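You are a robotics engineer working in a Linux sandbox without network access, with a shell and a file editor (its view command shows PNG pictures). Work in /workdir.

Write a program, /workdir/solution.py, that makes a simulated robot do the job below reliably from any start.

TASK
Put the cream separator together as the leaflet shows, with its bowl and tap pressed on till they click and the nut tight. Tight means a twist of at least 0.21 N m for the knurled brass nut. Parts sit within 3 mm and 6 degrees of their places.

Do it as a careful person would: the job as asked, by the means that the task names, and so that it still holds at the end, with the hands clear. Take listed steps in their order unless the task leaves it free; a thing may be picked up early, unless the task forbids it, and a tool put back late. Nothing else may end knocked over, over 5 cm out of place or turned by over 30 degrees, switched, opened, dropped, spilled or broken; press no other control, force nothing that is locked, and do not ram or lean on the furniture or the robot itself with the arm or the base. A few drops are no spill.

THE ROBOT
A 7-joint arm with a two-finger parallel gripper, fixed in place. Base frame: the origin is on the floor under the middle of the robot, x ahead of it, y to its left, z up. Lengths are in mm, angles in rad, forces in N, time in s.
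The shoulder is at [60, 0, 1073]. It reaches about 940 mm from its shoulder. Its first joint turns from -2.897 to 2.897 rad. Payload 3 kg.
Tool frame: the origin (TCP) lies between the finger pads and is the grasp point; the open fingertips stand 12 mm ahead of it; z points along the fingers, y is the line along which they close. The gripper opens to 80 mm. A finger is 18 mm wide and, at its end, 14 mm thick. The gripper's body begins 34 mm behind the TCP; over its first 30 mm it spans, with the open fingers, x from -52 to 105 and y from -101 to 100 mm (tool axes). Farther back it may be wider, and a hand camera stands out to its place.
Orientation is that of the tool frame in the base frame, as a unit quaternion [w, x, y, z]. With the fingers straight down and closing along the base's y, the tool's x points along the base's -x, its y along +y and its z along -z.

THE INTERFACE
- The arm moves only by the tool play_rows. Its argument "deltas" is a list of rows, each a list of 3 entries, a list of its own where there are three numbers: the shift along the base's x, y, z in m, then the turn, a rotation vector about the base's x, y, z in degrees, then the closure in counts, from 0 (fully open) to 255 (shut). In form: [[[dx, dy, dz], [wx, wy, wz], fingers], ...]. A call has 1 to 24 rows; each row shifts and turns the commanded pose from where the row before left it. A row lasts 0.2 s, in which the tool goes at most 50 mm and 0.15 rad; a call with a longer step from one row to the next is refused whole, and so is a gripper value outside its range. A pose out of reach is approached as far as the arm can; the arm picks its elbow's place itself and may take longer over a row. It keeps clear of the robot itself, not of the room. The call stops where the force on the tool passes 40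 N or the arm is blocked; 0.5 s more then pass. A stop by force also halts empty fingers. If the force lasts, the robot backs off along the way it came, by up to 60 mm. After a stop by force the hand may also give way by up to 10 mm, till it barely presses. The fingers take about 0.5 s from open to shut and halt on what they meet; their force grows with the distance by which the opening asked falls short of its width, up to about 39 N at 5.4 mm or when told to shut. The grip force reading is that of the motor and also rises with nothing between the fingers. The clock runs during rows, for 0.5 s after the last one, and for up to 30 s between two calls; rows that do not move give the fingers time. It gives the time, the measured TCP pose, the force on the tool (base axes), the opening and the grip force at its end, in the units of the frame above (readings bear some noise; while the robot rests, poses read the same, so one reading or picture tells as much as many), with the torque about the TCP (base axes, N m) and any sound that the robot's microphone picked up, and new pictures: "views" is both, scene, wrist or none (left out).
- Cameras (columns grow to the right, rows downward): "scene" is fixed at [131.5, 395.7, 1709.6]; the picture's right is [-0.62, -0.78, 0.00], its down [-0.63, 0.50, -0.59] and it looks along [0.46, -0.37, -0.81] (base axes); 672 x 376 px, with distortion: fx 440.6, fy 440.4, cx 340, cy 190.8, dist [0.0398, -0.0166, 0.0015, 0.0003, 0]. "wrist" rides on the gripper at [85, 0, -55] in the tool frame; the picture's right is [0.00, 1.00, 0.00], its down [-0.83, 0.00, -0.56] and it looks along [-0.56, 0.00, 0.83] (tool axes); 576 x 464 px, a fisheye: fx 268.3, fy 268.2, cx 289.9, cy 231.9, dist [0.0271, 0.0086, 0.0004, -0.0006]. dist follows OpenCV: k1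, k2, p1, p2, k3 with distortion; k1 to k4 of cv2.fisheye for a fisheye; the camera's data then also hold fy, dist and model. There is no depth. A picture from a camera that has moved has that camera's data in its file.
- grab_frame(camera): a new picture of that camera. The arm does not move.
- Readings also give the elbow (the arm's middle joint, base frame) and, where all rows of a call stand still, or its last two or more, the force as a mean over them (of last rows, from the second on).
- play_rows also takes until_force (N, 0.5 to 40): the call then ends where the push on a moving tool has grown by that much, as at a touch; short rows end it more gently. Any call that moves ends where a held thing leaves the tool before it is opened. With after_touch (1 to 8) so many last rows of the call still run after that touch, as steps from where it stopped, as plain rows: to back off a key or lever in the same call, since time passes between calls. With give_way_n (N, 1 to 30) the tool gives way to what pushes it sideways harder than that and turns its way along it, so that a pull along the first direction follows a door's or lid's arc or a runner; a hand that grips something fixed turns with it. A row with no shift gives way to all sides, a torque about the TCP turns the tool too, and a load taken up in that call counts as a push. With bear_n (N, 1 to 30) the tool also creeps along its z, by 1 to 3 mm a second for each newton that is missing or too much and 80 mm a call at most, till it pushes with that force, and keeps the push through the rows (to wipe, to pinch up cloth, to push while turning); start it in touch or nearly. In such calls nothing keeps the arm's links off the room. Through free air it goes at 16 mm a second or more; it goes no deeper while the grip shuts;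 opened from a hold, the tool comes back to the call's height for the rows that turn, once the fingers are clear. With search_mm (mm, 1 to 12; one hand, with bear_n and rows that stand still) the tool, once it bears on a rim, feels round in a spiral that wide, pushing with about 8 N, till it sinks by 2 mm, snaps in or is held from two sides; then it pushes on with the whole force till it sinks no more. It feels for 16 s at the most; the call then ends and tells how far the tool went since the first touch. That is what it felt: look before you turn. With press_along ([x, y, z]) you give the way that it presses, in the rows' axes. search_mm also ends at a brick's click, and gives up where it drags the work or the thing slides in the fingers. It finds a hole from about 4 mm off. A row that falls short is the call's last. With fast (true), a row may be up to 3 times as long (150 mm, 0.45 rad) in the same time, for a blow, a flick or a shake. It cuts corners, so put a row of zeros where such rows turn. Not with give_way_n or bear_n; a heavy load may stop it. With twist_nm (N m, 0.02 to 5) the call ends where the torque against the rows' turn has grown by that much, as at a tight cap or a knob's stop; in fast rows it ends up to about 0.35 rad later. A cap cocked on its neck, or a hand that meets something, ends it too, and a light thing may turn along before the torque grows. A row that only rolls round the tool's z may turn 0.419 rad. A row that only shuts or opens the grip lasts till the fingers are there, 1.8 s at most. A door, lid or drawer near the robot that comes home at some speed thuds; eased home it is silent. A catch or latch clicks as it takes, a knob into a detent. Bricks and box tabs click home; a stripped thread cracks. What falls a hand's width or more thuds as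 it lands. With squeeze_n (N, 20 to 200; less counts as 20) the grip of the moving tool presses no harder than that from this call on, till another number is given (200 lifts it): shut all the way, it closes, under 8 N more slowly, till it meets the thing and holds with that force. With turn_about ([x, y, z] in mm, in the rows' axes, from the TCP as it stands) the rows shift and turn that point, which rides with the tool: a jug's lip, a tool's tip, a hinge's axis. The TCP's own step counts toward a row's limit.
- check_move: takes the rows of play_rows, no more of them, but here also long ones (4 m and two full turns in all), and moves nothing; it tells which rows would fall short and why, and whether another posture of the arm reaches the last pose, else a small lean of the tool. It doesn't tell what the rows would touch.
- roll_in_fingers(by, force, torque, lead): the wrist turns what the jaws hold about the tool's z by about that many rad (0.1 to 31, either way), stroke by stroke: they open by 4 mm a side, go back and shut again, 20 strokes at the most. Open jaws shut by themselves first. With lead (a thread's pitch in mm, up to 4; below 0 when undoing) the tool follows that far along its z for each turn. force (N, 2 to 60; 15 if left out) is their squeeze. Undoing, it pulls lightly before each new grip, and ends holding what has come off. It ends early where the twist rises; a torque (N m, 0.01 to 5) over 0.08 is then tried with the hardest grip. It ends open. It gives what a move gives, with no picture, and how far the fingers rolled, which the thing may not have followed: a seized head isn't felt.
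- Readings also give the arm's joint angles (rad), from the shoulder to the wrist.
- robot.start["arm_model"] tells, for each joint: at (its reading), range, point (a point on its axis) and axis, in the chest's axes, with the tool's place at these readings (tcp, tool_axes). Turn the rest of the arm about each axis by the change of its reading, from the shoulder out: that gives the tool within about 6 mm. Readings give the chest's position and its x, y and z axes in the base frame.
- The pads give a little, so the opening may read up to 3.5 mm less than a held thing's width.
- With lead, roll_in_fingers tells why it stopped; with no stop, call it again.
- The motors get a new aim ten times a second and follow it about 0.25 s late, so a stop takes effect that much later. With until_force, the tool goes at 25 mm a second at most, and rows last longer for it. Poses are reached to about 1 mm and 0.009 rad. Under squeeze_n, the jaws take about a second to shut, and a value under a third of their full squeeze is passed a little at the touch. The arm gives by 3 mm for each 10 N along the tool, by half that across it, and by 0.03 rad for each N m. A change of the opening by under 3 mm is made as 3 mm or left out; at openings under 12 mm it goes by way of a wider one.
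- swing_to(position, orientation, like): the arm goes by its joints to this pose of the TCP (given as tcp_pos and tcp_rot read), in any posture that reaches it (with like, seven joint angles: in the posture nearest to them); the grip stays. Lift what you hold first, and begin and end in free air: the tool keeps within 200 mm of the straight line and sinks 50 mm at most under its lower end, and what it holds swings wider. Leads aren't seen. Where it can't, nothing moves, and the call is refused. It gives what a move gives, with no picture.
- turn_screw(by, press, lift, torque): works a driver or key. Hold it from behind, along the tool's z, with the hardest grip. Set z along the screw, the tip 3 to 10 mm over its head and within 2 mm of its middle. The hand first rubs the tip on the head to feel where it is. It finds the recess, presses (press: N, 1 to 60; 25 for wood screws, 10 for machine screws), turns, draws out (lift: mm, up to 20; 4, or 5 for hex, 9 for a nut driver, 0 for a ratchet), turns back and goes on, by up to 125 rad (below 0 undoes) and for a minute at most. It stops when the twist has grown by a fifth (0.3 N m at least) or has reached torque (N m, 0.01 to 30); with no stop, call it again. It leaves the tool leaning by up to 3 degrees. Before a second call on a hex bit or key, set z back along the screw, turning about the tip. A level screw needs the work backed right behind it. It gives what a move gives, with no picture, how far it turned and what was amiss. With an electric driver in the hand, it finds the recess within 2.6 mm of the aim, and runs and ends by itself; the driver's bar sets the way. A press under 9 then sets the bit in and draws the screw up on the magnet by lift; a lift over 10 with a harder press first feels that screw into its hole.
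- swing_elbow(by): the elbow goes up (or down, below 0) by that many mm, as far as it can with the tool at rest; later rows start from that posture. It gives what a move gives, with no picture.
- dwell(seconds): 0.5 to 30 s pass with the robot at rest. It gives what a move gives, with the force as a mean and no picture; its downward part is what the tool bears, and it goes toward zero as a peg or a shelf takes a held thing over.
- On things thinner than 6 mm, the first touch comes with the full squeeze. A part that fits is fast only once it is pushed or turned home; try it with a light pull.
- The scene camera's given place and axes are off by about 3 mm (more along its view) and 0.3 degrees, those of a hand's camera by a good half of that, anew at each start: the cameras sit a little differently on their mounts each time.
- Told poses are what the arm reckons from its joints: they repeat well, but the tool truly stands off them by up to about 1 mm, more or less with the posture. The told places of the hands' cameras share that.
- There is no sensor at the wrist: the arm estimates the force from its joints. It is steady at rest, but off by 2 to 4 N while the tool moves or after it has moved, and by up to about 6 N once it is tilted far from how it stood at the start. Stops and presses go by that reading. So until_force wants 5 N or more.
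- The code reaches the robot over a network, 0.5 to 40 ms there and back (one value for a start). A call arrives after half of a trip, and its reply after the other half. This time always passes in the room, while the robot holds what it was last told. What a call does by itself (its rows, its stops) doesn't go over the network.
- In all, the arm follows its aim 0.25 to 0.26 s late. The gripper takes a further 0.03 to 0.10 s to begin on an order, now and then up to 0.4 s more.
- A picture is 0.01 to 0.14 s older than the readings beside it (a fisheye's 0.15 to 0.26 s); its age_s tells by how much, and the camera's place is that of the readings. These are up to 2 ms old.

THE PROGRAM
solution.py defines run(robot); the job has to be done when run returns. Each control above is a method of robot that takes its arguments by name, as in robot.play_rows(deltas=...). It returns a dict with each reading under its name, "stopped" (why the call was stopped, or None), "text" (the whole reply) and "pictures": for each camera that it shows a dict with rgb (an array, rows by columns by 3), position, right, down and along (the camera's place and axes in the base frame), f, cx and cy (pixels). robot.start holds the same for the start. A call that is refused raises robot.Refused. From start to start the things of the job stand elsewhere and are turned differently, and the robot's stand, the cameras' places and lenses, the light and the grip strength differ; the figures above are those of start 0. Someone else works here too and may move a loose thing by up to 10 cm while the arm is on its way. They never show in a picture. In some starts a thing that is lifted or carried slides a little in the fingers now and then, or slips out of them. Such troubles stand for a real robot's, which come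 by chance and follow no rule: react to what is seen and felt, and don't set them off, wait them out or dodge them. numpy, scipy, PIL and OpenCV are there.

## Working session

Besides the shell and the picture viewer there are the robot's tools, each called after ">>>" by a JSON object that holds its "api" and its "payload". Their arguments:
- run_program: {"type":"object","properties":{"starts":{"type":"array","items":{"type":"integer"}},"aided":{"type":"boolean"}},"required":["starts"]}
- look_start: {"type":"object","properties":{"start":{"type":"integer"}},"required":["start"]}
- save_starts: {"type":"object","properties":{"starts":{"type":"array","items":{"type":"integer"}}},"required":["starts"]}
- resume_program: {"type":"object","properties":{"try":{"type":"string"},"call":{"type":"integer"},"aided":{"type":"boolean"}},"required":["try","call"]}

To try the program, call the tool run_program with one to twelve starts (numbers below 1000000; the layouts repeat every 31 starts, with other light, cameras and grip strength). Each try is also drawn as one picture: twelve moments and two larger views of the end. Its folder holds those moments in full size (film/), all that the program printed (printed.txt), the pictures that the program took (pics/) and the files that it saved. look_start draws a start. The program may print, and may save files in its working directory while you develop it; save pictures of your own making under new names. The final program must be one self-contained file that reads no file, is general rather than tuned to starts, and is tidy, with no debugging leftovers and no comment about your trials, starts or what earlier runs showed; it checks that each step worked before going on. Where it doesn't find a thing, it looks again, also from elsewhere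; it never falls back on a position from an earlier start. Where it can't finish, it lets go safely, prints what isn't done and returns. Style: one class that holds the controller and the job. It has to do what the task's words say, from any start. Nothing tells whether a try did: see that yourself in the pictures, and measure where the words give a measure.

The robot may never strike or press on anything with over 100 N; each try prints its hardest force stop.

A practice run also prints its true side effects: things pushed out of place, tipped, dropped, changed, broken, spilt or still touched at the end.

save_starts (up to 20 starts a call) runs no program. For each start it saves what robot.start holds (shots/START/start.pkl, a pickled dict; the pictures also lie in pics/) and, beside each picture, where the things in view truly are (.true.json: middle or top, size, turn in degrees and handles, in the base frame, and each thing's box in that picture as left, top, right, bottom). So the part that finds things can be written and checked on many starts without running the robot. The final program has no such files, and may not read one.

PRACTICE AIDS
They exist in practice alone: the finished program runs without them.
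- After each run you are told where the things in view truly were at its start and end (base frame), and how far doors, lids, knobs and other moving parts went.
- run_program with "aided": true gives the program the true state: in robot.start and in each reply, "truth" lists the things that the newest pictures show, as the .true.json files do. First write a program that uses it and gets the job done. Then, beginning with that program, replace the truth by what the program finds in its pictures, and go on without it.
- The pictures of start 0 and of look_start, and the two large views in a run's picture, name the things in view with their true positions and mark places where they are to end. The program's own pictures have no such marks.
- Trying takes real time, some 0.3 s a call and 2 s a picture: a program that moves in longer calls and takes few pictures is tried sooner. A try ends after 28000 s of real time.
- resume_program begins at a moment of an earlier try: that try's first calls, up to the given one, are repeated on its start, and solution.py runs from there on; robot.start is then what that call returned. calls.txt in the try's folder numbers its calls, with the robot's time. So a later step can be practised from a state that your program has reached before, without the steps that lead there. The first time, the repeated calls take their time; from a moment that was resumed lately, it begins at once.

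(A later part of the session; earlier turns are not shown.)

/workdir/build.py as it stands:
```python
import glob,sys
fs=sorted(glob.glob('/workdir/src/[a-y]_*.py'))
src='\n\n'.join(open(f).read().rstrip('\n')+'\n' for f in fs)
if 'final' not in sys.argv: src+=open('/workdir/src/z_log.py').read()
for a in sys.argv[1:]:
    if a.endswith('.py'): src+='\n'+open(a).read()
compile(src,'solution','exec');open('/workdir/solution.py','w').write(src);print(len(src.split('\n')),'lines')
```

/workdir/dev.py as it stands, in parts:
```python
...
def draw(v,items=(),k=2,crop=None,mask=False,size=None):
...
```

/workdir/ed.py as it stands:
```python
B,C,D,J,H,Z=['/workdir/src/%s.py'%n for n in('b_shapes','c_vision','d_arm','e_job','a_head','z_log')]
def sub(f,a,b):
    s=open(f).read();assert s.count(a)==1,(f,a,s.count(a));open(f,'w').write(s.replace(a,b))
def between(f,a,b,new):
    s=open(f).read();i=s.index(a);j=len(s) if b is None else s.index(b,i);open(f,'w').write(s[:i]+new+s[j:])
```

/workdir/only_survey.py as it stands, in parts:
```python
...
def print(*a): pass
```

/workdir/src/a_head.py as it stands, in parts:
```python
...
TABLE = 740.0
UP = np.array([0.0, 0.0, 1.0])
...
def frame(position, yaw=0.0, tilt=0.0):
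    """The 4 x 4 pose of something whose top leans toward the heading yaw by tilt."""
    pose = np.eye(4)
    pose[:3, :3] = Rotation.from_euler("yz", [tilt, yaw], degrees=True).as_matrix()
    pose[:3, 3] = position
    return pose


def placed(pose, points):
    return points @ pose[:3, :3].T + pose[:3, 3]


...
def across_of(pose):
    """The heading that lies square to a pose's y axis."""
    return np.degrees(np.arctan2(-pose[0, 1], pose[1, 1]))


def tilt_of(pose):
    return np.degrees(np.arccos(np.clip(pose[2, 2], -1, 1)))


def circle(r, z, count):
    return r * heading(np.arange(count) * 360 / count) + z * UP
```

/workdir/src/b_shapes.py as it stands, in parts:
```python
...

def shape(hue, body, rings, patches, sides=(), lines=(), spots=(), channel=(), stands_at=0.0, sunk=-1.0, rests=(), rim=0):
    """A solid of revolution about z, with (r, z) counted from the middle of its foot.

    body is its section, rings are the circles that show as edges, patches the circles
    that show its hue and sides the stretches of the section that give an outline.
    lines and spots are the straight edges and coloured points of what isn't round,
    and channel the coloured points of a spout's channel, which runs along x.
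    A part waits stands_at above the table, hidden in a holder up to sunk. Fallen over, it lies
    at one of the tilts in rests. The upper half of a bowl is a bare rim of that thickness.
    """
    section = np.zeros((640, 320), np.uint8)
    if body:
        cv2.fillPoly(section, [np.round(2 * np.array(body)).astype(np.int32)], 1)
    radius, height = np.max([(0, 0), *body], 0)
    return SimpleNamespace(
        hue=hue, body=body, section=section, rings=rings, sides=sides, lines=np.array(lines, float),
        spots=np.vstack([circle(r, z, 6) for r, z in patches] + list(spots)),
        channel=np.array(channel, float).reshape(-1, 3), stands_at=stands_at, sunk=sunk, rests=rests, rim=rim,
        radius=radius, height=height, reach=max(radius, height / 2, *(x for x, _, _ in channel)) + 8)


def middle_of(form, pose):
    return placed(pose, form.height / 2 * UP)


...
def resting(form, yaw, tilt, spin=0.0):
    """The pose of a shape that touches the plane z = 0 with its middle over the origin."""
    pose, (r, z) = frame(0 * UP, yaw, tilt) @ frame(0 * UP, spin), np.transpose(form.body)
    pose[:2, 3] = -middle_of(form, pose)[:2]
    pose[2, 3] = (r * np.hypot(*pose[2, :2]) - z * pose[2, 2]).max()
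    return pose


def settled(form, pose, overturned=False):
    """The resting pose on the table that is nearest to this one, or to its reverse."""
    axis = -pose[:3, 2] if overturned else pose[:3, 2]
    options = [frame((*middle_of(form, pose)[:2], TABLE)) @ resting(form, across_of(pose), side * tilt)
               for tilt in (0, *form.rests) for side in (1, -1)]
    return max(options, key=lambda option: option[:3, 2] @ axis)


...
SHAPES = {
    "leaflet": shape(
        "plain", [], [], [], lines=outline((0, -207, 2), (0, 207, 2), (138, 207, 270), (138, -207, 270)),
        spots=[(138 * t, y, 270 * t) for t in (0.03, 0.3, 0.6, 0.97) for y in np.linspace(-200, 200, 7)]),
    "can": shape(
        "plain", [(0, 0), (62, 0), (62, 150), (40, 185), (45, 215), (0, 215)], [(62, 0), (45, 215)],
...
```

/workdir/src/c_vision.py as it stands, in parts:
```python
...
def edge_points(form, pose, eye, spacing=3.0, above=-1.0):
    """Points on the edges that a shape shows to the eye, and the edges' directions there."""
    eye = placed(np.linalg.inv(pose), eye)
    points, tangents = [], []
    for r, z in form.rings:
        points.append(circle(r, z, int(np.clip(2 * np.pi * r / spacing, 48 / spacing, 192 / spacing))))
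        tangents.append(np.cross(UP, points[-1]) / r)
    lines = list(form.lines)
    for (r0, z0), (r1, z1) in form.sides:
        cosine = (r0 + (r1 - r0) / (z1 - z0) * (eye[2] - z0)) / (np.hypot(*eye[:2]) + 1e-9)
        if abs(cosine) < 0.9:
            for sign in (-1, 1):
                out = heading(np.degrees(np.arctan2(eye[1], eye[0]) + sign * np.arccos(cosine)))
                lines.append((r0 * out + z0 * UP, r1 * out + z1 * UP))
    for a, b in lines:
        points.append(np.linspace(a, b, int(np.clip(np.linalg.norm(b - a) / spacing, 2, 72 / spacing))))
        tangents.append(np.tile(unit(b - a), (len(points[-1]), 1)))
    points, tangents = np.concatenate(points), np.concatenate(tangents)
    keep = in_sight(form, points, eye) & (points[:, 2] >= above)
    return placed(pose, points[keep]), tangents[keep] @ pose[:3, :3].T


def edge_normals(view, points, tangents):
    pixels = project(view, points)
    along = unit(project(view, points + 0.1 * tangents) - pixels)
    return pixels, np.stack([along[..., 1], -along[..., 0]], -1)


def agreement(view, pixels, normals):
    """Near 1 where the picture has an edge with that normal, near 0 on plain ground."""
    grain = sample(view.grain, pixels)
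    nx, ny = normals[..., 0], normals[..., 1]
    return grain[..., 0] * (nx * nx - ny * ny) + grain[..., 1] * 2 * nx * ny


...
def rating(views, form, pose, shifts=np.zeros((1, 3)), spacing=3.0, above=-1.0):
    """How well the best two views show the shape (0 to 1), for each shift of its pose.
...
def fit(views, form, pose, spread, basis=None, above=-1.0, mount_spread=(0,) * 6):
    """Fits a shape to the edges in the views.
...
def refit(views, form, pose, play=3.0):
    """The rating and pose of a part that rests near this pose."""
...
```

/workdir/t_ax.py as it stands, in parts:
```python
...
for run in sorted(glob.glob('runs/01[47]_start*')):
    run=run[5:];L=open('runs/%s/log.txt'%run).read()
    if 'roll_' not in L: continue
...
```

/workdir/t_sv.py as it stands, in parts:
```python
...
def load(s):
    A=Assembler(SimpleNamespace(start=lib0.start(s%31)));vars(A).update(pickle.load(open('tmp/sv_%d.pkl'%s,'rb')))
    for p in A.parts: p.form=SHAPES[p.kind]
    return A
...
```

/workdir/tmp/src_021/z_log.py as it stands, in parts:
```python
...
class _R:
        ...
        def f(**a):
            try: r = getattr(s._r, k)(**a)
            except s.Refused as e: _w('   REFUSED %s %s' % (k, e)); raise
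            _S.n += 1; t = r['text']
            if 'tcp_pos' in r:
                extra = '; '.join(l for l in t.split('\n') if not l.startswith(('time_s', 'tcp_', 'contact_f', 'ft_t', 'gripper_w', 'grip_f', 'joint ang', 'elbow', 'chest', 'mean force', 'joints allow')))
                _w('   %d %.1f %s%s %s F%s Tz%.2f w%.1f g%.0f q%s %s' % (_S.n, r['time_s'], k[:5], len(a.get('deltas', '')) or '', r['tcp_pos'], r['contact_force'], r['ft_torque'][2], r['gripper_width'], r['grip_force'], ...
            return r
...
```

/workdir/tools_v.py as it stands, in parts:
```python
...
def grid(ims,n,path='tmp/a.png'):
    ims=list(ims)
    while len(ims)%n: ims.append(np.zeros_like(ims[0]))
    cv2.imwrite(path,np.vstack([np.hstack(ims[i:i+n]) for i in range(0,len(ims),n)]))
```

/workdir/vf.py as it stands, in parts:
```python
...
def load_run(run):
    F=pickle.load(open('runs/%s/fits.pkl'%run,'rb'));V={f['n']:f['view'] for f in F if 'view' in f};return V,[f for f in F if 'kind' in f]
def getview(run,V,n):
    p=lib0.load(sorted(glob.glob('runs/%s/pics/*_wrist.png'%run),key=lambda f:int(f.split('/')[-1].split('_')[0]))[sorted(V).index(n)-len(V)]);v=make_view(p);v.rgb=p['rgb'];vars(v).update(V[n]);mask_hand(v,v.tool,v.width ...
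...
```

```bash
cd /workdir && python3 build.py && grep -v "^   [0-9]" runs/022_start26/log.txt | grep -v "grasp" | cut -c1-170; cat runs/022_start26/printed.txt; cat vf.py; cat dev.py; ls runs/022_start26
```

```text
1445 lines
find_parts 
pick nut
 fit ['nut'] held n18 0.82 at [695.8 265.7 740. ] d [1.1 0.1 0. ] rot [0. 0. 0.] tilt 0.0
take nut
 fit ['nut'] held n23 0.83 at [695.3 266.  799.6] d [ 0.   0.4 -0.8] rot [0.1 0.1 0. ] tilt 0.2
 fit ['nut'] held n23 0.82 at [695.2 266.  799.6] d [ 0.1  0.4 -0.8] rot [0.2 0.2 0. ] tilt 0.3
set_aside nut
 fit ['nut'] held n27 0.79 at [383.9 276.3 793.8] d [ 0.  -0.1 -0.2] rot [-0. -0. -0.] tilt 74.9
 fit ['nut'] held n27 0.79 at [383.9 276.3 793.7] d [ 0.  -0.1 -0.2] rot [-0.  -0.1  0. ] tilt 74.8
release nut
LAID nut [384. 276. 754.] tilt 90
pick base
 fit ['base'] held n41 0.59 at [679.7 423.8 740. ] d [ 1.2 -1.9  0. ] rot [0. 0. 0.] tilt 0.0
 fit ['base'] held n45 0.59 at [679.5 424.8 740. ] d [-0.2  1.   0. ] rot [0. 0. 0.] tilt 0.0
take base
 fit ['base'] held n50 0.52 at [678.6 425.4 798.5] d [ 0.3  0.3 -1.5] rot [ 0.1  0.2 -0. ] tilt 0.1
 fit ['base'] held n50 0.53 at [678.6 425.8 798.4] d [ 0.7  0.3 -1.6] rot [0.1 0.2 0. ] tilt 0.2
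 fit ['base'] held n50 0.53 at [678.5 426.2 798.3] d [ 0.4  0.1 -0.1] rot [-0.  -0.2  0. ] tilt 0.1
 fit ['base'] held n50 0.47 at [678.4 426.5 798.4] d [0.3 0.1 8.1] rot [-0.1  1.   0. ] tilt 1.1
 fit ['base'] held n50 0.53 at [678.5 426.  798.3] d [-0.5 -0.1 -0. ] rot [ 0.1 -1.   0. ] tilt 0.1
set_aside base
 fit ['base'] held n54 0.57 at [659.8 331.8 816.3] d [-0.2 -0.5 -0.9] rot [-0.1 -0.  -0. ] tilt 101.9
 fit ['base'] held n54 0.58 at [659.8 334.5 812.3] d [-2.5  0.8 -4.9] rot [-1.2 -0.5 -0. ] tilt 101.4
 fit ['base'] held n54 0.58 at [659.8 334.6 812.4] d [-0.1  0.1  0. ] rot [-0.9  0.1 -0. ] tilt 101.5
 fit ['base'] held n54 0.57 at [659.8 334.7 812.3] d [-0.1  0.   7.9] rot [-0.5  0.  -0. ] tilt 101.5
 fit ['base'] held n54 0.58 at [659.8 334.7 812.4] d [ 0.  -0.   0.1] rot [-0.3  0.  -0. ] tilt 101.5
release base
LAID base [662. 330. 776.] tilt 114
pick hood
 fit ['hood'] held n68 0.59 at [722.1  41.8 740. ] d [ 0.4 -0.7  0. ] rot [0. 0. 0.] tilt 0.0
take hood
 fit ['hood'] held n72 0.55 at [721.4  46.1 796.1] d [ 3.2 -0.4  0.3] rot [-0.1 -0.8 -0. ] tilt 0.9
 fit ['hood'] held n72 0.66 at [721.2  46.5 795.5] d [ 3.6 -0.3 -0.3] rot [ 0.1  0.2 -0. ] tilt 0.2
set_aside hood
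 fit ['hood'] held n76 0.76 at [401.  322.2 819.6] d [-0.1 -0.1 -0.2] rot [-0.   0.2 -0. ] tilt 102.1
 fit ['hood'] held n76 0.75 at [401.1 322.2 819.6] d [-0.3 -0.1 -0.2] rot [-0.   0.4 -0. ] tilt 102.3
release hood
LAID hood [401. 322. 775.] tilt 90
pick float
 fit ['float'] held n90 0.73 at [607.1 -40.3 740. ] d [ 0.2 -0.7  0. ] rot [0. 0. 0.] tilt 0.0
take float
 fit ['float'] held n94 0.33 at [606.8 -40.8 799.9] d [-0.1  0.6  0.6] rot [-0.  -0.1  0. ] tilt 0.1
 fit ['float'] held n94 0.51 at [607.7 -42.3 800.8] d [-1.8  1.2  1.5] rot [ 0.3 -3.   0. ] tilt 3.0
 fit ['float'] held n94 0.50 at [607.9 -42.5 800.9] d [-0.3  0.1  0.1] rot [ 0.1  0.1 -0. ] tilt 3.0
 fit ['float'] held n94 0.51 at [607.8 -42.4 800.9] d [ 0.1 -0.   8. ] rot [ 0. -0.  0.] tilt 3.0
 fit ['float'] held n94 0.50 at [607.9 -42.5 800.9] d [-0.1  0.   0. ] rot [0. 0. 0.] tilt 3.0
set_aside float
 fit ['float'] held n98 0.46 at [ 538.2 -150.3  803.3] d [-0.3 -0.1  0.7] rot [0.  0.1 0. ] tilt 72.0
 fit ['float'] held n98 0.46 at [ 538.2 -150.3  803.4] d [-0.3 -0.2  0.8] rot [0.  0.1 0. ] tilt 72.0
 fit ['float'] held n98 0.45 at [ 538.3 -150.3  803.4] d [ 0. -0.  0.] rot [ 0.1  0.  -0. ] tilt 72.1
 fit ['float'] held n98 0.36 at [ 538.5 -149.4  789.7] d [ 1.  -0.  -5.7] rot [0.1 2.7 0. ] tilt 74.8
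 fit ['float'] held n98 0.40 at [ 538.  -149.5  785.7] d [-0.2  0.4 -4. ] rot [ 0.1 -0.9 -0. ] tilt 73.9
release float
LAID float [ 538. -146.  760.] tilt 142
pick blue spout
 fit ['blue spout'] held n114 0.94 at [ 427.7 -118.9  740. ] d [-0.1 -0.2  0. ] rot [0. 0. 0.] tilt 0.0
 fit ['blue spout']  n114 0.94 at [ 427.7 -118.9  740. ] d [0. 0. 0.] rot [0.  0.  0.2] tilt 0.0
take blue spout
 fit ['blue spout'] held n118 0.93 at [ 427.6 -118.1  799.5] d [0.3 0.3 0.4] rot [ 0.1  0.2 -0. ] tilt 0.1
 fit ['blue spout'] held n118 0.93 at [ 427.6 -118.1  799.5] d [0.4 0.3 0.4] rot [0.1 0.2 0. ] tilt 0.1
set_aside blue spout
 fit ['blue spout'] held n121 0.86 at [428.4 -79.2 845.7] d [ 0.1 -0.   0.1] rot [-0.3 -0.1 -0. ] tilt 113.8
 fit ['blue spout'] held n121 0.86 at [428.4 -79.2 845.7] d [ 0.1 -0.   0.1] rot [-0.3 -0.1 -0. ] tilt 113.8
release blue spout
LAID blue spout [440. -80. 766.] tilt 180
pick tap
 fit ['tap'] held n134 0.78 at [706.9 549.6 740. ] d [ 0.1 -0.1  0. ] rot [0. 0. 0.] tilt 0.0
take tap
 fit ['tap'] held n138 0.89 at [707.3 549.9 796.5] d [ 1.   0.1 -0.4] rot [-0.  -0.4 -0. ] tilt 0.5
 fit ['tap'] held n138 0.89 at [707.4 549.9 796.4] d [ 1.1  0.1 -0.5] rot [-0.  -0.3 -0. ] tilt 0.4
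set_aside tap
 fit ['tap'] held n142 0.87 at [419.4 386.8 786. ] d [ 0.2 -0.3 -0.2] rot [-0.2 -0.2  0. ] tilt 77.7
 fit ['tap'] held n142 0.87 at [419.5 386.8 786. ] d [ 0.3 -0.4 -0.2] rot [-0.4 -0.2  0. ] tilt 77.6
release tap
LAID tap [412. 378. 747.] tilt 87
from dev import *
import json
def load_run(run):
    F=pickle.load(open('runs/%s/fits.pkl'%run,'rb'));V={f['n']:f['view'] for f in F if 'view' in f};return V,[f for f in F if 'kind' in f]
def getview(run,V,n):
    p=lib0.load(sorted(glob.glob('runs/%s/pics/*_wrist.png'%run),key=lambda f:int(f.split('/')[-1].split('_')[0]))[sorted(V).index(n)-len(V)]);v=make_view(p);v.rgb=p['rgb'];vars(v).update(V[n]);mask_hand(v,v.tool,v.width);return v
if __name__=='__main__':
    ims=[];size=int(os.environ.get('SZ',400))
    for a in sys.argv[1:]:
        run,ns=a.split(':');V,F=load_run(run)
        for n in map(int,ns.split(',')):
            v=getview(run,V,n);fs=[f for f in F if f['n']==n and f['kind']]
            if not fs: im=cv2.resize(draw(v,k=1),(size,size))
            else:
                f=fs[-1];form=SHAPES[f['kind'][0]];c=placed(f['pose'],np.array([0,0,form.height/2]));h=max(form.radius,form.height/2)*float(os.environ.get('Z',1.5))*268/np.linalg.norm(c-v.position)
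                im=draw(v,[] if 'RAW' in os.environ else [(SHAPES[g['kind'][0]],g['pose']) for g in fs],crop=(c,min(h,280)),size=size)
            cv2.putText(im,'%s:%d'%(run[4:],n),(4,14),0,.5,(0,0,255),1);ims.append(im)
    grid(ims,int(os.environ.get('C',3)),'tmp/a.png')
import os;os.environ["OMP_NUM_THREADS"]=os.environ["OPENBLAS_NUM_THREADS"]="1"
import pickle,glob,time,sys
import numpy as np, cv2
src=''.join(open(f).read() for f in sorted(glob.glob('/workdir/src/[a-y]_*.py')))
exec(compile(src,'core','exec'),globals())
import lib0
from tools_v import grid
def toolpose(r):
    T=np.eye(4);q=r['tcp_rot'];T[:3,:3]=Rotation.from_quat([q[1],q[2],q[3],q[0]]).as_matrix();T[:3,3]=r['tcp_pos'];return T
def campose(p):
    T=np.eye(4);T[:3,:3]=np.array([p['right'],p['down'],p['along']]).T;T[:3,3]=p['position'];return T
def lv(path,mount=None,cam='wrist',width=80):
    r=pickle.load(open(path,'rb'));p=r['pictures'][cam];v=make_view(p);v.rgb=p['rgb'];v.width=r.get('gripper_width',width)
    if 'tcp_rot' in r: v.tool=toolpose(r)
    else:
        st=lib0.start(int(path.split('_start')[1].split('/')[0])%31);M=np.linalg.inv(toolpose(st))@campose(st['pictures']['wrist']);v.tool=campose(p)@np.linalg.inv(M)
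    v.wood=np.array([.19,.2,4.9])
    if mount is not None: remount(v,mount)
    if cam=='wrist': mask_hand(v,v.tool,v.width)
    return v
def draw(v,items=(),k=2,crop=None,mask=False,size=None):
    im=(255*(v.rgb[:,:,::-1]/255.)**.8).astype(np.uint8)
    if mask: im=(im*(0.5+0.5*v.clear[...,None])+(1-v.clear[...,None])*[0,60,0]).astype(np.uint8)
    o=np.zeros(2)
    if crop is not None:
        c=project(v,np.array(crop[0],float));h=crop[1];o=np.round(c-h);k=size/(2*h)
        im=cv2.warpAffine(im,np.array([[k,0,(0.5-o[0])*k-.5],[0,k,(0.5-o[1])*k-.5]]),(size,size),flags=cv2.INTER_CUBIC)
    else: im=cv2.resize(im,None,fx=k,fy=k,interpolation=cv2.INTER_CUBIC)
    for form,pose in items:
        P,_=edge_points(form,pose,v.position)
        for u in (project(v,P)-o+.5)*k-.5: cv2.circle(im,(int(u[0]*16),int(u[1]*16)),14,(0,255,0),-1,cv2.LINE_AA,4)
    return im
calls.txt
film
film.png
fits.pkl
log.txt
pics
printed.txt
solution.py
state_157.pkl
```

View /workdir/runs/022_start26/film.png

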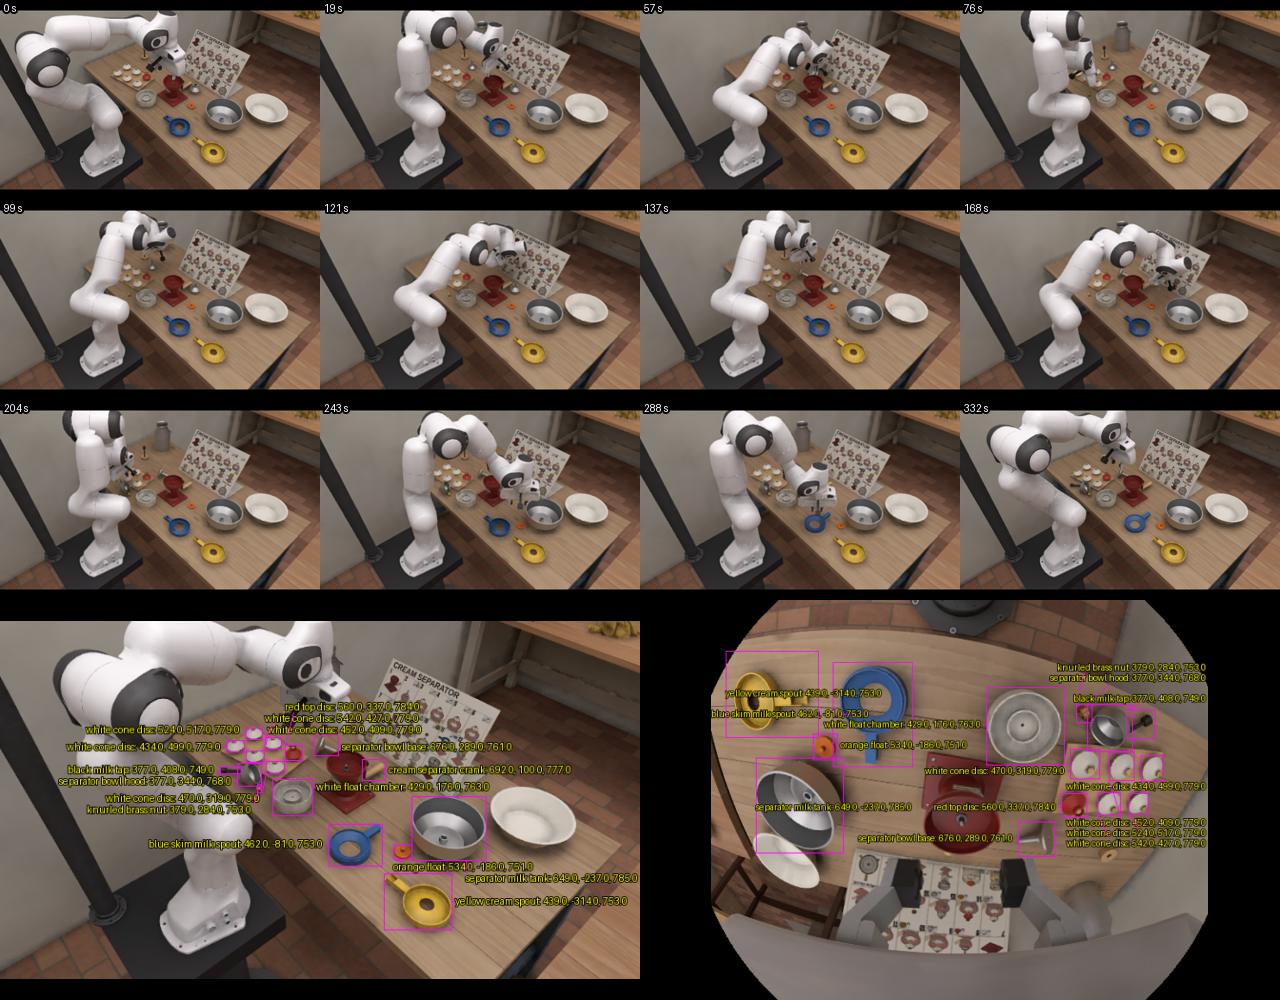

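```bash
cd /workdir && cat > t_laid.py <<'EOF'
from vf import *
run='022_start26';V,F=load_run(run);print(sorted(V))
S=pickle.load(open('runs/%s/state_157.pkl'%run,'rb'));P={p.kind:p for p in S['parts']}
import re
L=open('runs/%s/log.txt'%run).read().split('\n');ims=[];n=0;todo={}
for l in L:
    m=re.match(r'   (\d+) ',l)
    if m:n=int(m[1])
    if l.startswith('LAID'): todo[re.match(r'LAID (.*?) \[',l)[1]]=[k for k in sorted(V) if k>n][:2]
print(todo)
for k,ns in todo.items():
    for n in ns:
        v=getview(run,V,n);form=P[k].form;c=middle_of(form,P[k].pose);h=max(form.radius,form.height/2)*1.9*268/np.linalg.norm(c-v.position)
        im=draw(v,[],crop=(c,h),size=400);cv2.putText(im,'%s:%d'%(k,n),(4,14),0,.5,(0,0,255),1);ims.append(im)
grid(ims,4,'tmp/a.png')
EOF
python3 t_laid.py
```

```text
[2, 4, 6, 8, 10, 12, 14, 18, 23, 27, 34, 36, 41, 45, 50, 54, 61, 63, 68, 72, 76, 83, 85, 90, 94, 98, 105, 109, 114, 118, 121, 127, 129, 134, 138, 142, 149, 151, 153, 155, 157]
{'nut': [34, 36], 'base': [61, 63], 'hood': [83, 85], 'float': [105, 109], 'blue spout': [127, 129], 'tap': [149, 151]}
```

View /workdir/tmp/a.png

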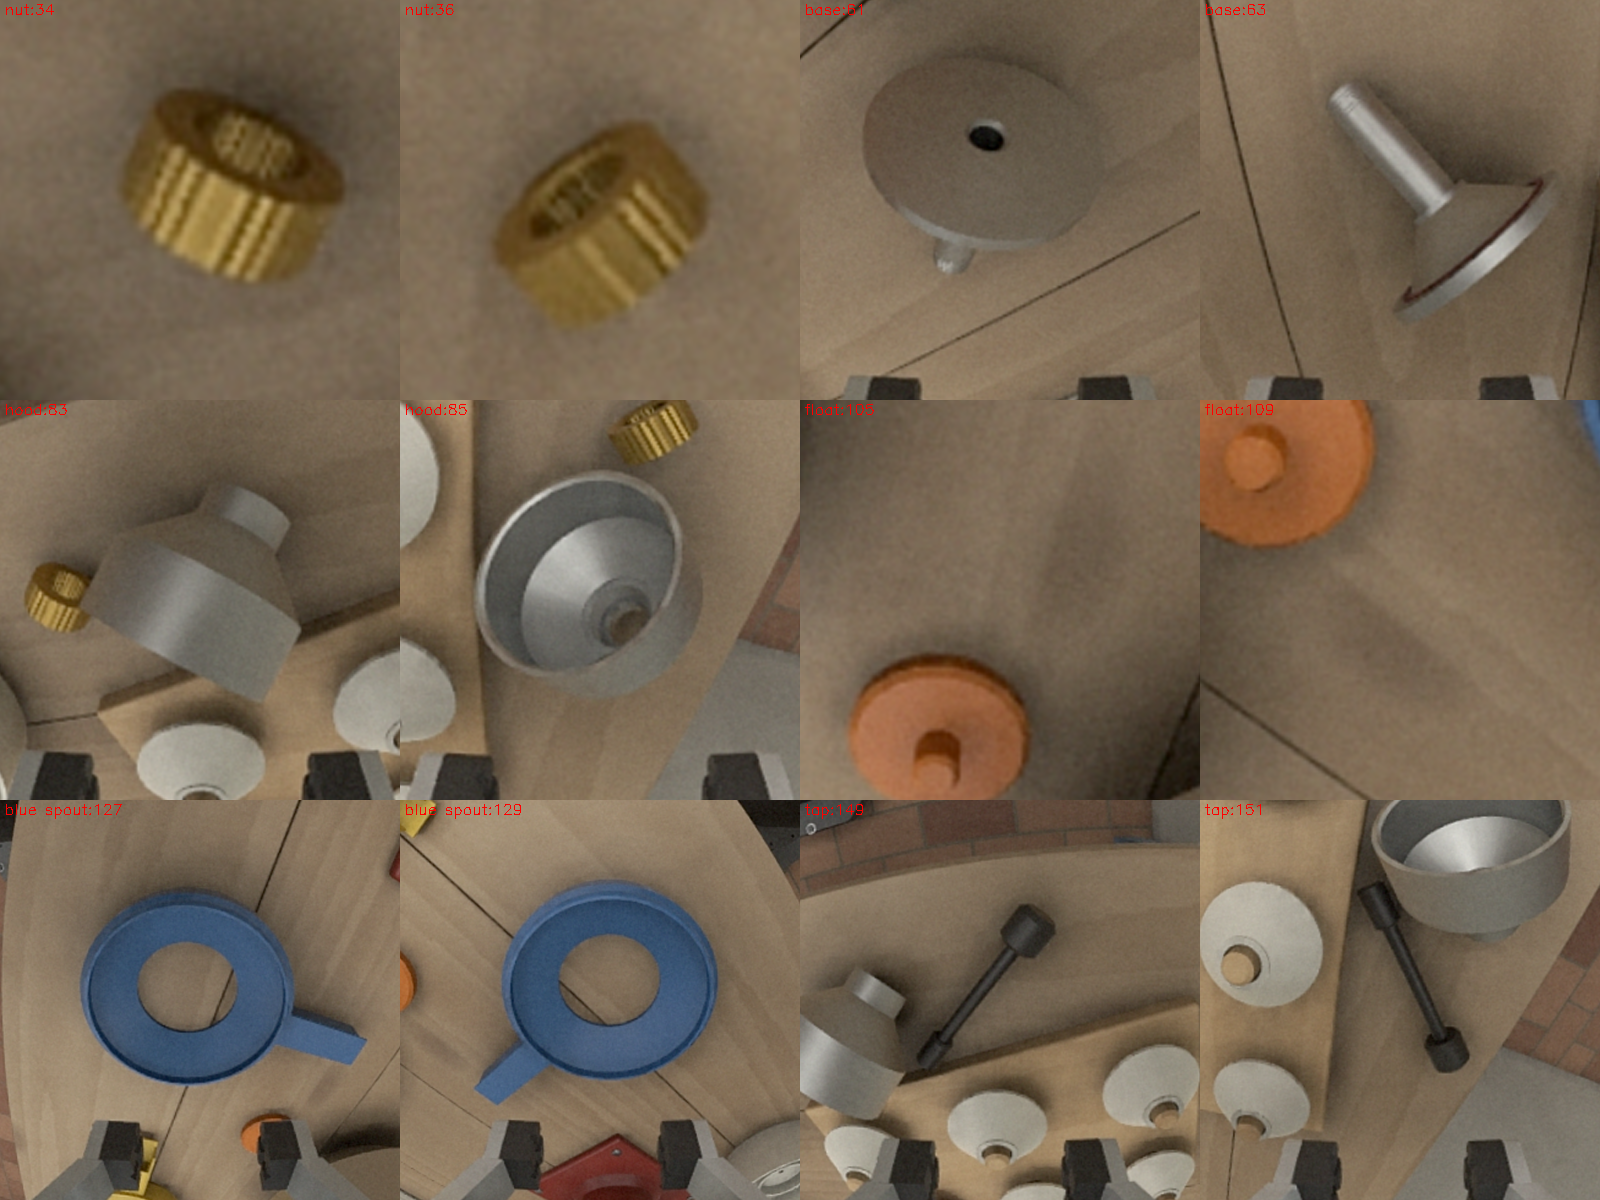

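```bash
cd /workdir && cat > t_laid2.py <<'EOF'
from vf import *
run='022_start26';V,F=load_run(run)
S=pickle.load(open('runs/%s/state_157.pkl'%run,'rb'));P={p.kind:p for p in S['parts']}
todo={'nut': [34, 36], 'base': [61, 63], 'hood': [83, 85], 'blue spout': [127, 129], 'tap': [149, 151]}
ims=[]
for k,ns in todo.items():
    vs=[getview(run,V,n) for n in ns];form=SHAPES[k];pose=P[k].pose
    tilt={'hood':122}.get(k,round(tilt_of(pose)))
    c=middle_of(form,pose)
    for v in vs:v.wide=False
    opts=[]
    for dx in (-15,0,15):
      for dy in (-15,0,15):
        for dyaw in (-20,0,20):
            y=np.degrees(np.arctan2(pose[1,2],pose[0,2])) if tilt<179 else across_of(pose)
            p=frame((c[0]+dx,c[1]+dy,TABLE))@resting(form,y+dyaw,tilt);opts.append((rating(vs,form,p)[0],p))
    m,p=max((refit(vs,form,o[1],6) for o in sorted(opts,key=lambda o:-o[0])[:4]),key=lambda o:o[0])
    m2,p2,_=fit(vs,form,p,(1,1,1,1.5,1.5,1.5),frame(middle_of(form,p)))
    print(k,round(m,2),round(m2,2),middle_of(form,p2).round(1),round(tilt_of(p2),1),'dz',(p2-p)[2,3].round(1))
    best=[]
    for r in np.arange(2,form.radius+1.5,.25):
        for z in np.arange(-1,form.height+1,.5):
            pts=circle(r,z,72);tg=np.cross(UP,pts)/r;sc=[]
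            for v in vs:
                px,nm=edge_normals(v,placed(p2,pts),tg@p2[:3,:3].T);sc.append(agreement(v,px,nm).mean())
            best.append((np.mean(sc) if k=='blue spout' else max(sc),r,z,np.round(sc,2)))
    best.sort(key=lambda b:-b[0]);kept=[]
    for b in best:
        if all(np.hypot(b[1]-o[1],b[2]-o[2])>2.2 for o in kept):kept.append(b)
        if len(kept)>9:break
    print([(b[1].item(),b[2].item(),b[3].tolist()) for b in kept])
    for v in vs:
        c=middle_of(form,p2);h=max(form.radius,form.height/2)*1.5*268/np.linalg.norm(c-v.position)
        ims.append(draw(v,[(form,p2)],crop=(c,h),size=400))
    P[k].pose=p2
pickle.dump({k:P[k].pose for k in todo},open('tmp/laid.pkl','wb'))
grid(ims,4,'tmp/a.png')
EOF
python3 t_laid2.py
```

```text
nut 0.52 0.71 [378.5 284.6 752.2] 90.1 dz -1.8
[(13.25, 12.0, [0.8600000143051147, 0.25999999046325684]), (8.25, 1.0, [-0.1899999976158142, 0.75]), (13.25, 0.0, [0.23999999463558197, 0.7400000095367432]), (11.25, -1.0, [-0.019999999552965164, 0.6100000143051147]), (8.5, 12.0, [0.6000000238418579, -0.2800000011920929]), (11.0, 12.5, [0.47999998927116394, -0.1599999964237213]), (4.5, 10.5, [0.41999998688697815, -0.25]), (2.0, 6.0, [0.41999998688697815, 0.23000000417232513]), (2.0, -0.5, [-0.1599999964237213, 0.38999998569488525]), (15.25, 1.0, [0.36000001430511475, 0.27000001072883606])]
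base 0.45 0.5 [674.3 289.6 760.9] 113.4 dz -0.7
[(5.25, 2.0, [0.949999988079071, 0.6800000071525574]), (2.0, 21.0, [0.05000000074505806, 0.9399999976158142]), (4.25, 21.0, [0.029999999329447746, 0.8399999737739563]), (2.0, 1.0, [0.11999999731779099, 0.7400000095367432]), (11.0, 2.0, [0.03999999910593033, 0.7400000095367432]), (7.25, 0.5, [0.7300000190734863, 0.6399999856948853]), (3.0, 3.0, [0.2199999988079071, 0.7300000190734863]), (13.25, 2.0, [-0.009999999776482582, 0.6800000071525574]), (4.0, 0.0, [0.3700000047683716, 0.6499999761581421]), (15.5, 2.0, [0.019999999552965164, 0.6399999856948853])]
hood 0.52 0.64 [375.9 344.9 767.3] 120.8 dz -1.8
[(32.5, 1.5, [-0.10000000149011612, 0.8899999856948853]), (33.25, -1.0, [0.1599999964237213, 0.8299999833106995]), (35.0, 0.5, [0.09000000357627869, 0.800000011920929]), (2.0, 31.5, [0.7300000190734863, -0.25]), (33.5, 3.5, [-0.12999999523162842, 0.7099999785423279]), (4.25, 31.5, [0.6899999976158142, -0.10000000149011612]), (12.25, 41.0, [0.029999999329447746, 0.6800000071525574]), (6.5, 31.5, [0.6499999761581421, 0.009999999776482582]), (34.25, 27.5, [0.1899999976158142, 0.6000000238418579]), (13.5, 37.5, [-0.019999999552965164, 0.5899999737739563])]
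blue spout 0.67 0.74 [431.4 -80.3 753.8] 178.1 dz 0.8
[(30.0, 24.5, [0.8999999761581421, 0.9200000166893005]), (29.5, 22.0, [0.8899999856948853, 0.8299999833106995]), (53.5, 1.0, [0.7799999713897705, 0.8999999761581421]), (60.0, 8.5, [0.8399999737739563, 0.8399999737739563]), (54.75, 3.0, [0.8399999737739563, 0.8100000023841858]), (54.25, 8.5, [0.8100000023841858, 0.7900000214576721]), (29.0, 26.5, [0.7400000095367432, 0.8500000238418579]), (60.0, 11.0, [0.7300000190734863, 0.8399999737739563]), (55.0, 5.5, [0.75, 0.800000011920929]), (59.5, 6.0, [0.7799999713897705, 0.7699999809265137])]
tap 0.72 0.75 [375.4 408.5 748.9] 87.5 dz -0.3
[(2.25, 0.0, [-0.15000000596046448, 0.800000011920929]), (4.5, 0.0, [-0.09000000357627869, 0.7599999904632568]), (7.25, 107.5, [0.6600000262260437, 0.25999999046325684]), (8.5, 88.0, [-0.029999999329447746, 0.6499999761581421]), (11.25, 104.0, [0.14000000059604645, 0.5600000023841858]), (5.0, 107.5, [0.550000011920929, 0.14000000059604645]), (3.0, 108.5, [0.5400000214576721, -0.05000000074505806]), (6.75, 0.0, [0.03999999910593033, 0.5299999713897705]), (9.5, 105.5, [0.25999999046325684, 0.5199999809265137]), (2.0, 106.5, [0.5, -0.1599999964237213])]
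```

View /workdir/tmp/a.png

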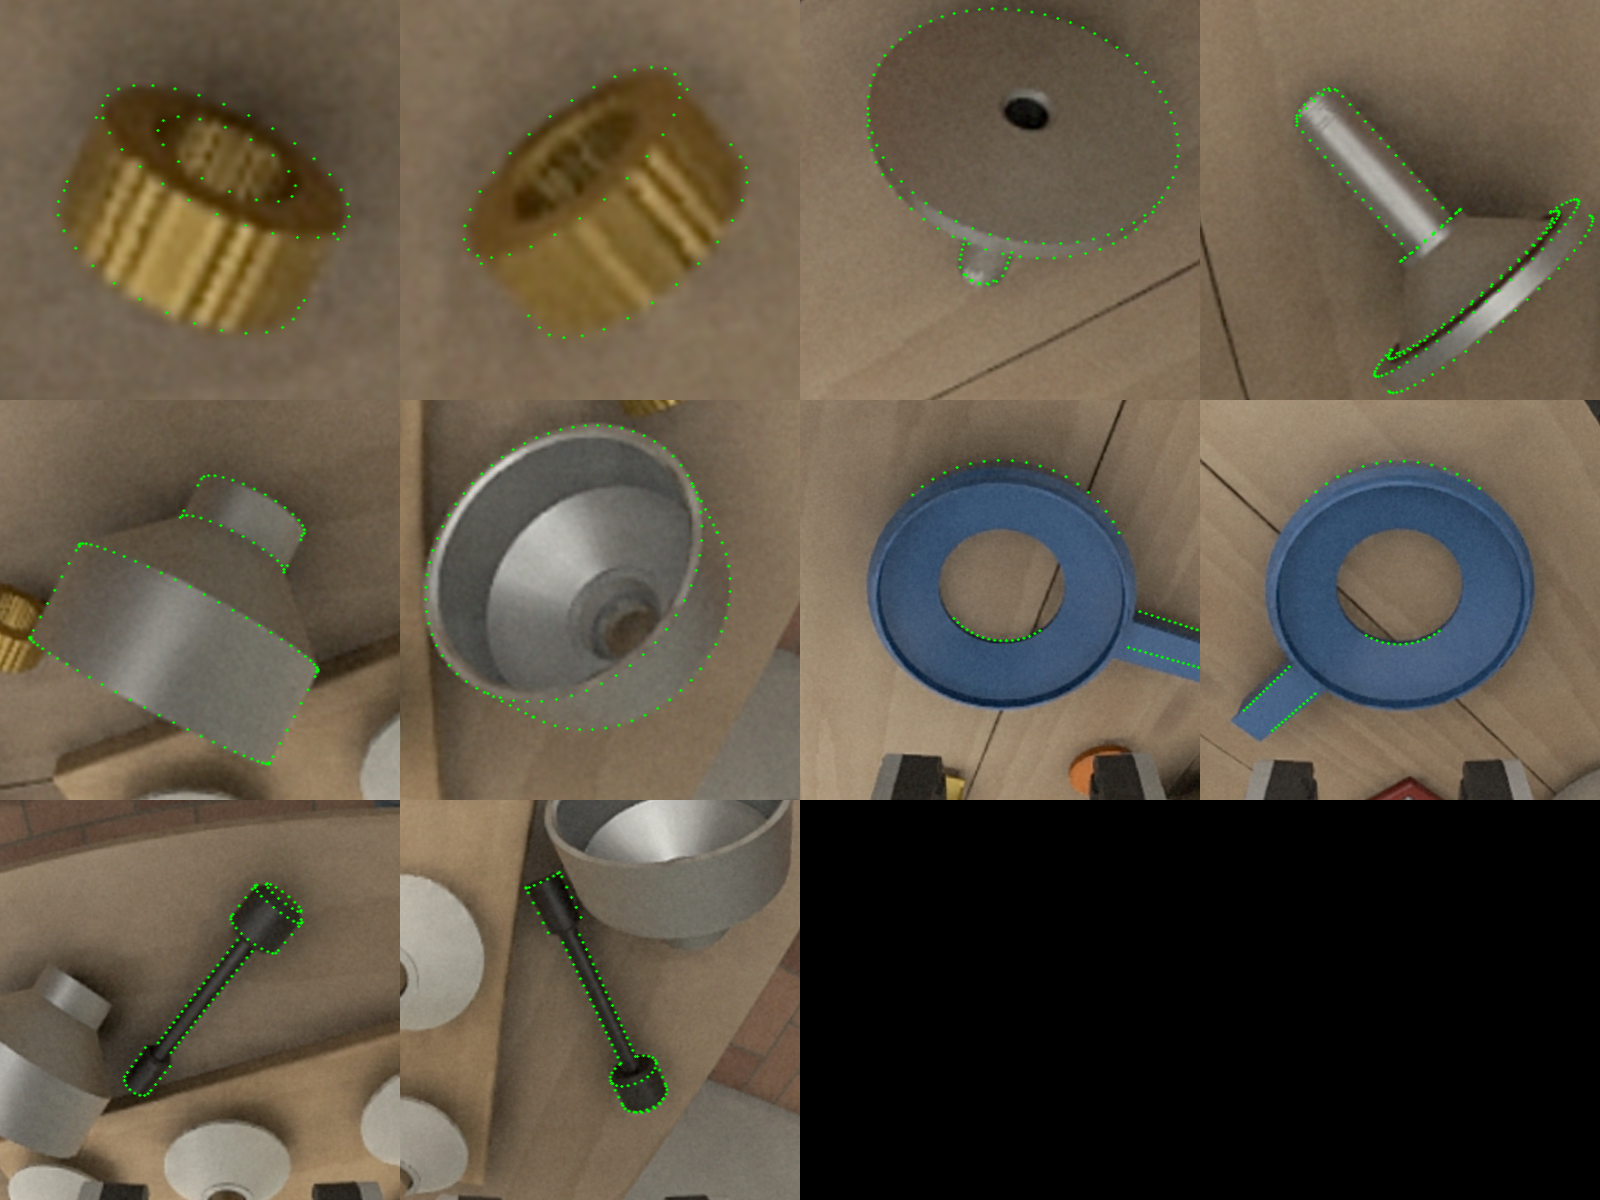

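```bash
cd /workdir && python3 - <<'EOF'
import sys;sys.path.insert(0,'/workdir')
from ed import *
sub(B,'''def shape(hue, body, rings, patches, sides=(), lines=(), spots=(), channel=(), stands_at=0.0, sunk=-1.0, rests=(), rim=0):''','''def shape(hue, body, rings, patches, sides=(), lines=(), spots=(), channel=(), stands_at=0.0, sunk=-1.0, rim=0,
          rests=(), beneath=()):''')
sub(B,'''    A part waits stands_at above the table, hidden in a holder up to sunk. Fallen over, it lies
    at one of the tilts in rests. The upper half of a bowl is a bare rim of that thickness.
''','''    A part waits stands_at above the table, hidden in a holder up to sunk. The upper half of
    a bowl is a bare rim of that thickness. Fallen over, a part lies at one of the tilts in
    rests and may show the rings beneath it.
''')
sub(B,'''stands_at=stands_at, sunk=sunk, rests=rests, rim=rim,
''','''stands_at=stands_at, sunk=sunk, rim=rim, rests=rests, beneath=beneath,
''')
sub(C,'''    for r, z in form.rings:
''','''    for r, z in (*form.rings, *(form.beneath if eye[2] < 0 else ())):
''')
EOF
cat > t_laid3.py <<'EOF'
from vf import *
import copy
run='022_start26';V,F=load_run(run);PO=pickle.load(open('tmp/laid.pkl','rb'))
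def score(sets,form):
    tot=[]
    for vs,p,sp in sets:
        m,p2,_=fit(vs,form,p,sp,frame(middle_of(form,p)));tot.append(m)
    return np.array(tot)
def gv(r,n):
    V,F=load_run(r);v=getview(r,V,n);v.wide=False;fs=[f for f in F if f['n']==n and f['kind']];return v,(fs[-1]['pose'] if fs else None)
ly=[gv(run,n)[0] for n in (34,36)]
u1,p1=gv(run,18);u2,p2=gv('021_start30',181);f1,p3=gv('021_start30',200);h1,p4=gv(run,23);h2,p5=gv(run,27)
form=SHAPES['nut'];p3=settled(form,p3,True)
sets=[(ly,PO['nut'],(1,1,.5,1,1,1.5)),([u1],p1,(1,1,0,0,0,0)),([u2],p2,(1,1,0,0,0,0)),([f1],p3,(1,1,0,0,0,0)),([h1],p4,(1,1,1,0,0,0)),([h2],p5,(1,1,1,0,0,0))]
def mk(R,a,b,c=None): return shape("brass",[(0,0),(R,0),(R,12),(0,12)],[(R,0),(R,12),(a,12)],[(11,12)],sides=[[(R,2),(R,10)]],beneath=[(b,0)]+([c] if c else []))
for R in (13,13.3,13.6,14): print('R',R,score(sets,mk(R,7.8,9.3)).round(2))
for a in (7.2,7.5,7.8,8.1,8.4): print('a',a,score(sets,mk(13.5,a,9.3)).round(2))
for b in (8.4,8.7,9,9.3,9.6,9.9): print('b',b,score(sets,mk(13.5,7.8,b)).round(2))
ims=[]
for vs,p,sp in sets:
    for v in vs:
        c=middle_of(form,p);h=22*268/np.linalg.norm(c-v.position);ims.append(draw(v,[],crop=(c,h),size=360))
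grid(ims,4,'tmp/a.png')
EOF
python3 t_laid3.py
```

```text
R 13 [0.64 0.77 0.75 0.59 0.81 0.76]
R 13.3 [0.68 0.82 0.84 0.71 0.81 0.76]
R 13.6 [0.66 0.83 0.86 0.75 0.83 0.76]
R 14 [0.7  0.82 0.84 0.74 0.82 0.79]
a 7.2 [0.62 0.81 0.82 0.75 0.81 0.7 ]
a 7.5 [0.64 0.82 0.85 0.75 0.82 0.74]
a 7.8 [0.65 0.83 0.86 0.75 0.83 0.76]
a 8.1 [0.66 0.83 0.86 0.75 0.83 0.77]
a 8.4 [0.66 0.83 0.86 0.75 0.8  0.74]
b 8.4 [0.65 0.83 0.86 0.77 0.83 0.76]
b 8.7 [0.66 0.83 0.86 0.71 0.83 0.76]
b 9 [0.66 0.83 0.86 0.73 0.83 0.76]
b 9.3 [0.65 0.83 0.86 0.75 0.83 0.76]
b 9.6 [0.66 0.83 0.86 0.75 0.83 0.76]
b 9.9 [0.65 0.83 0.86 0.71 0.83 0.76]
```

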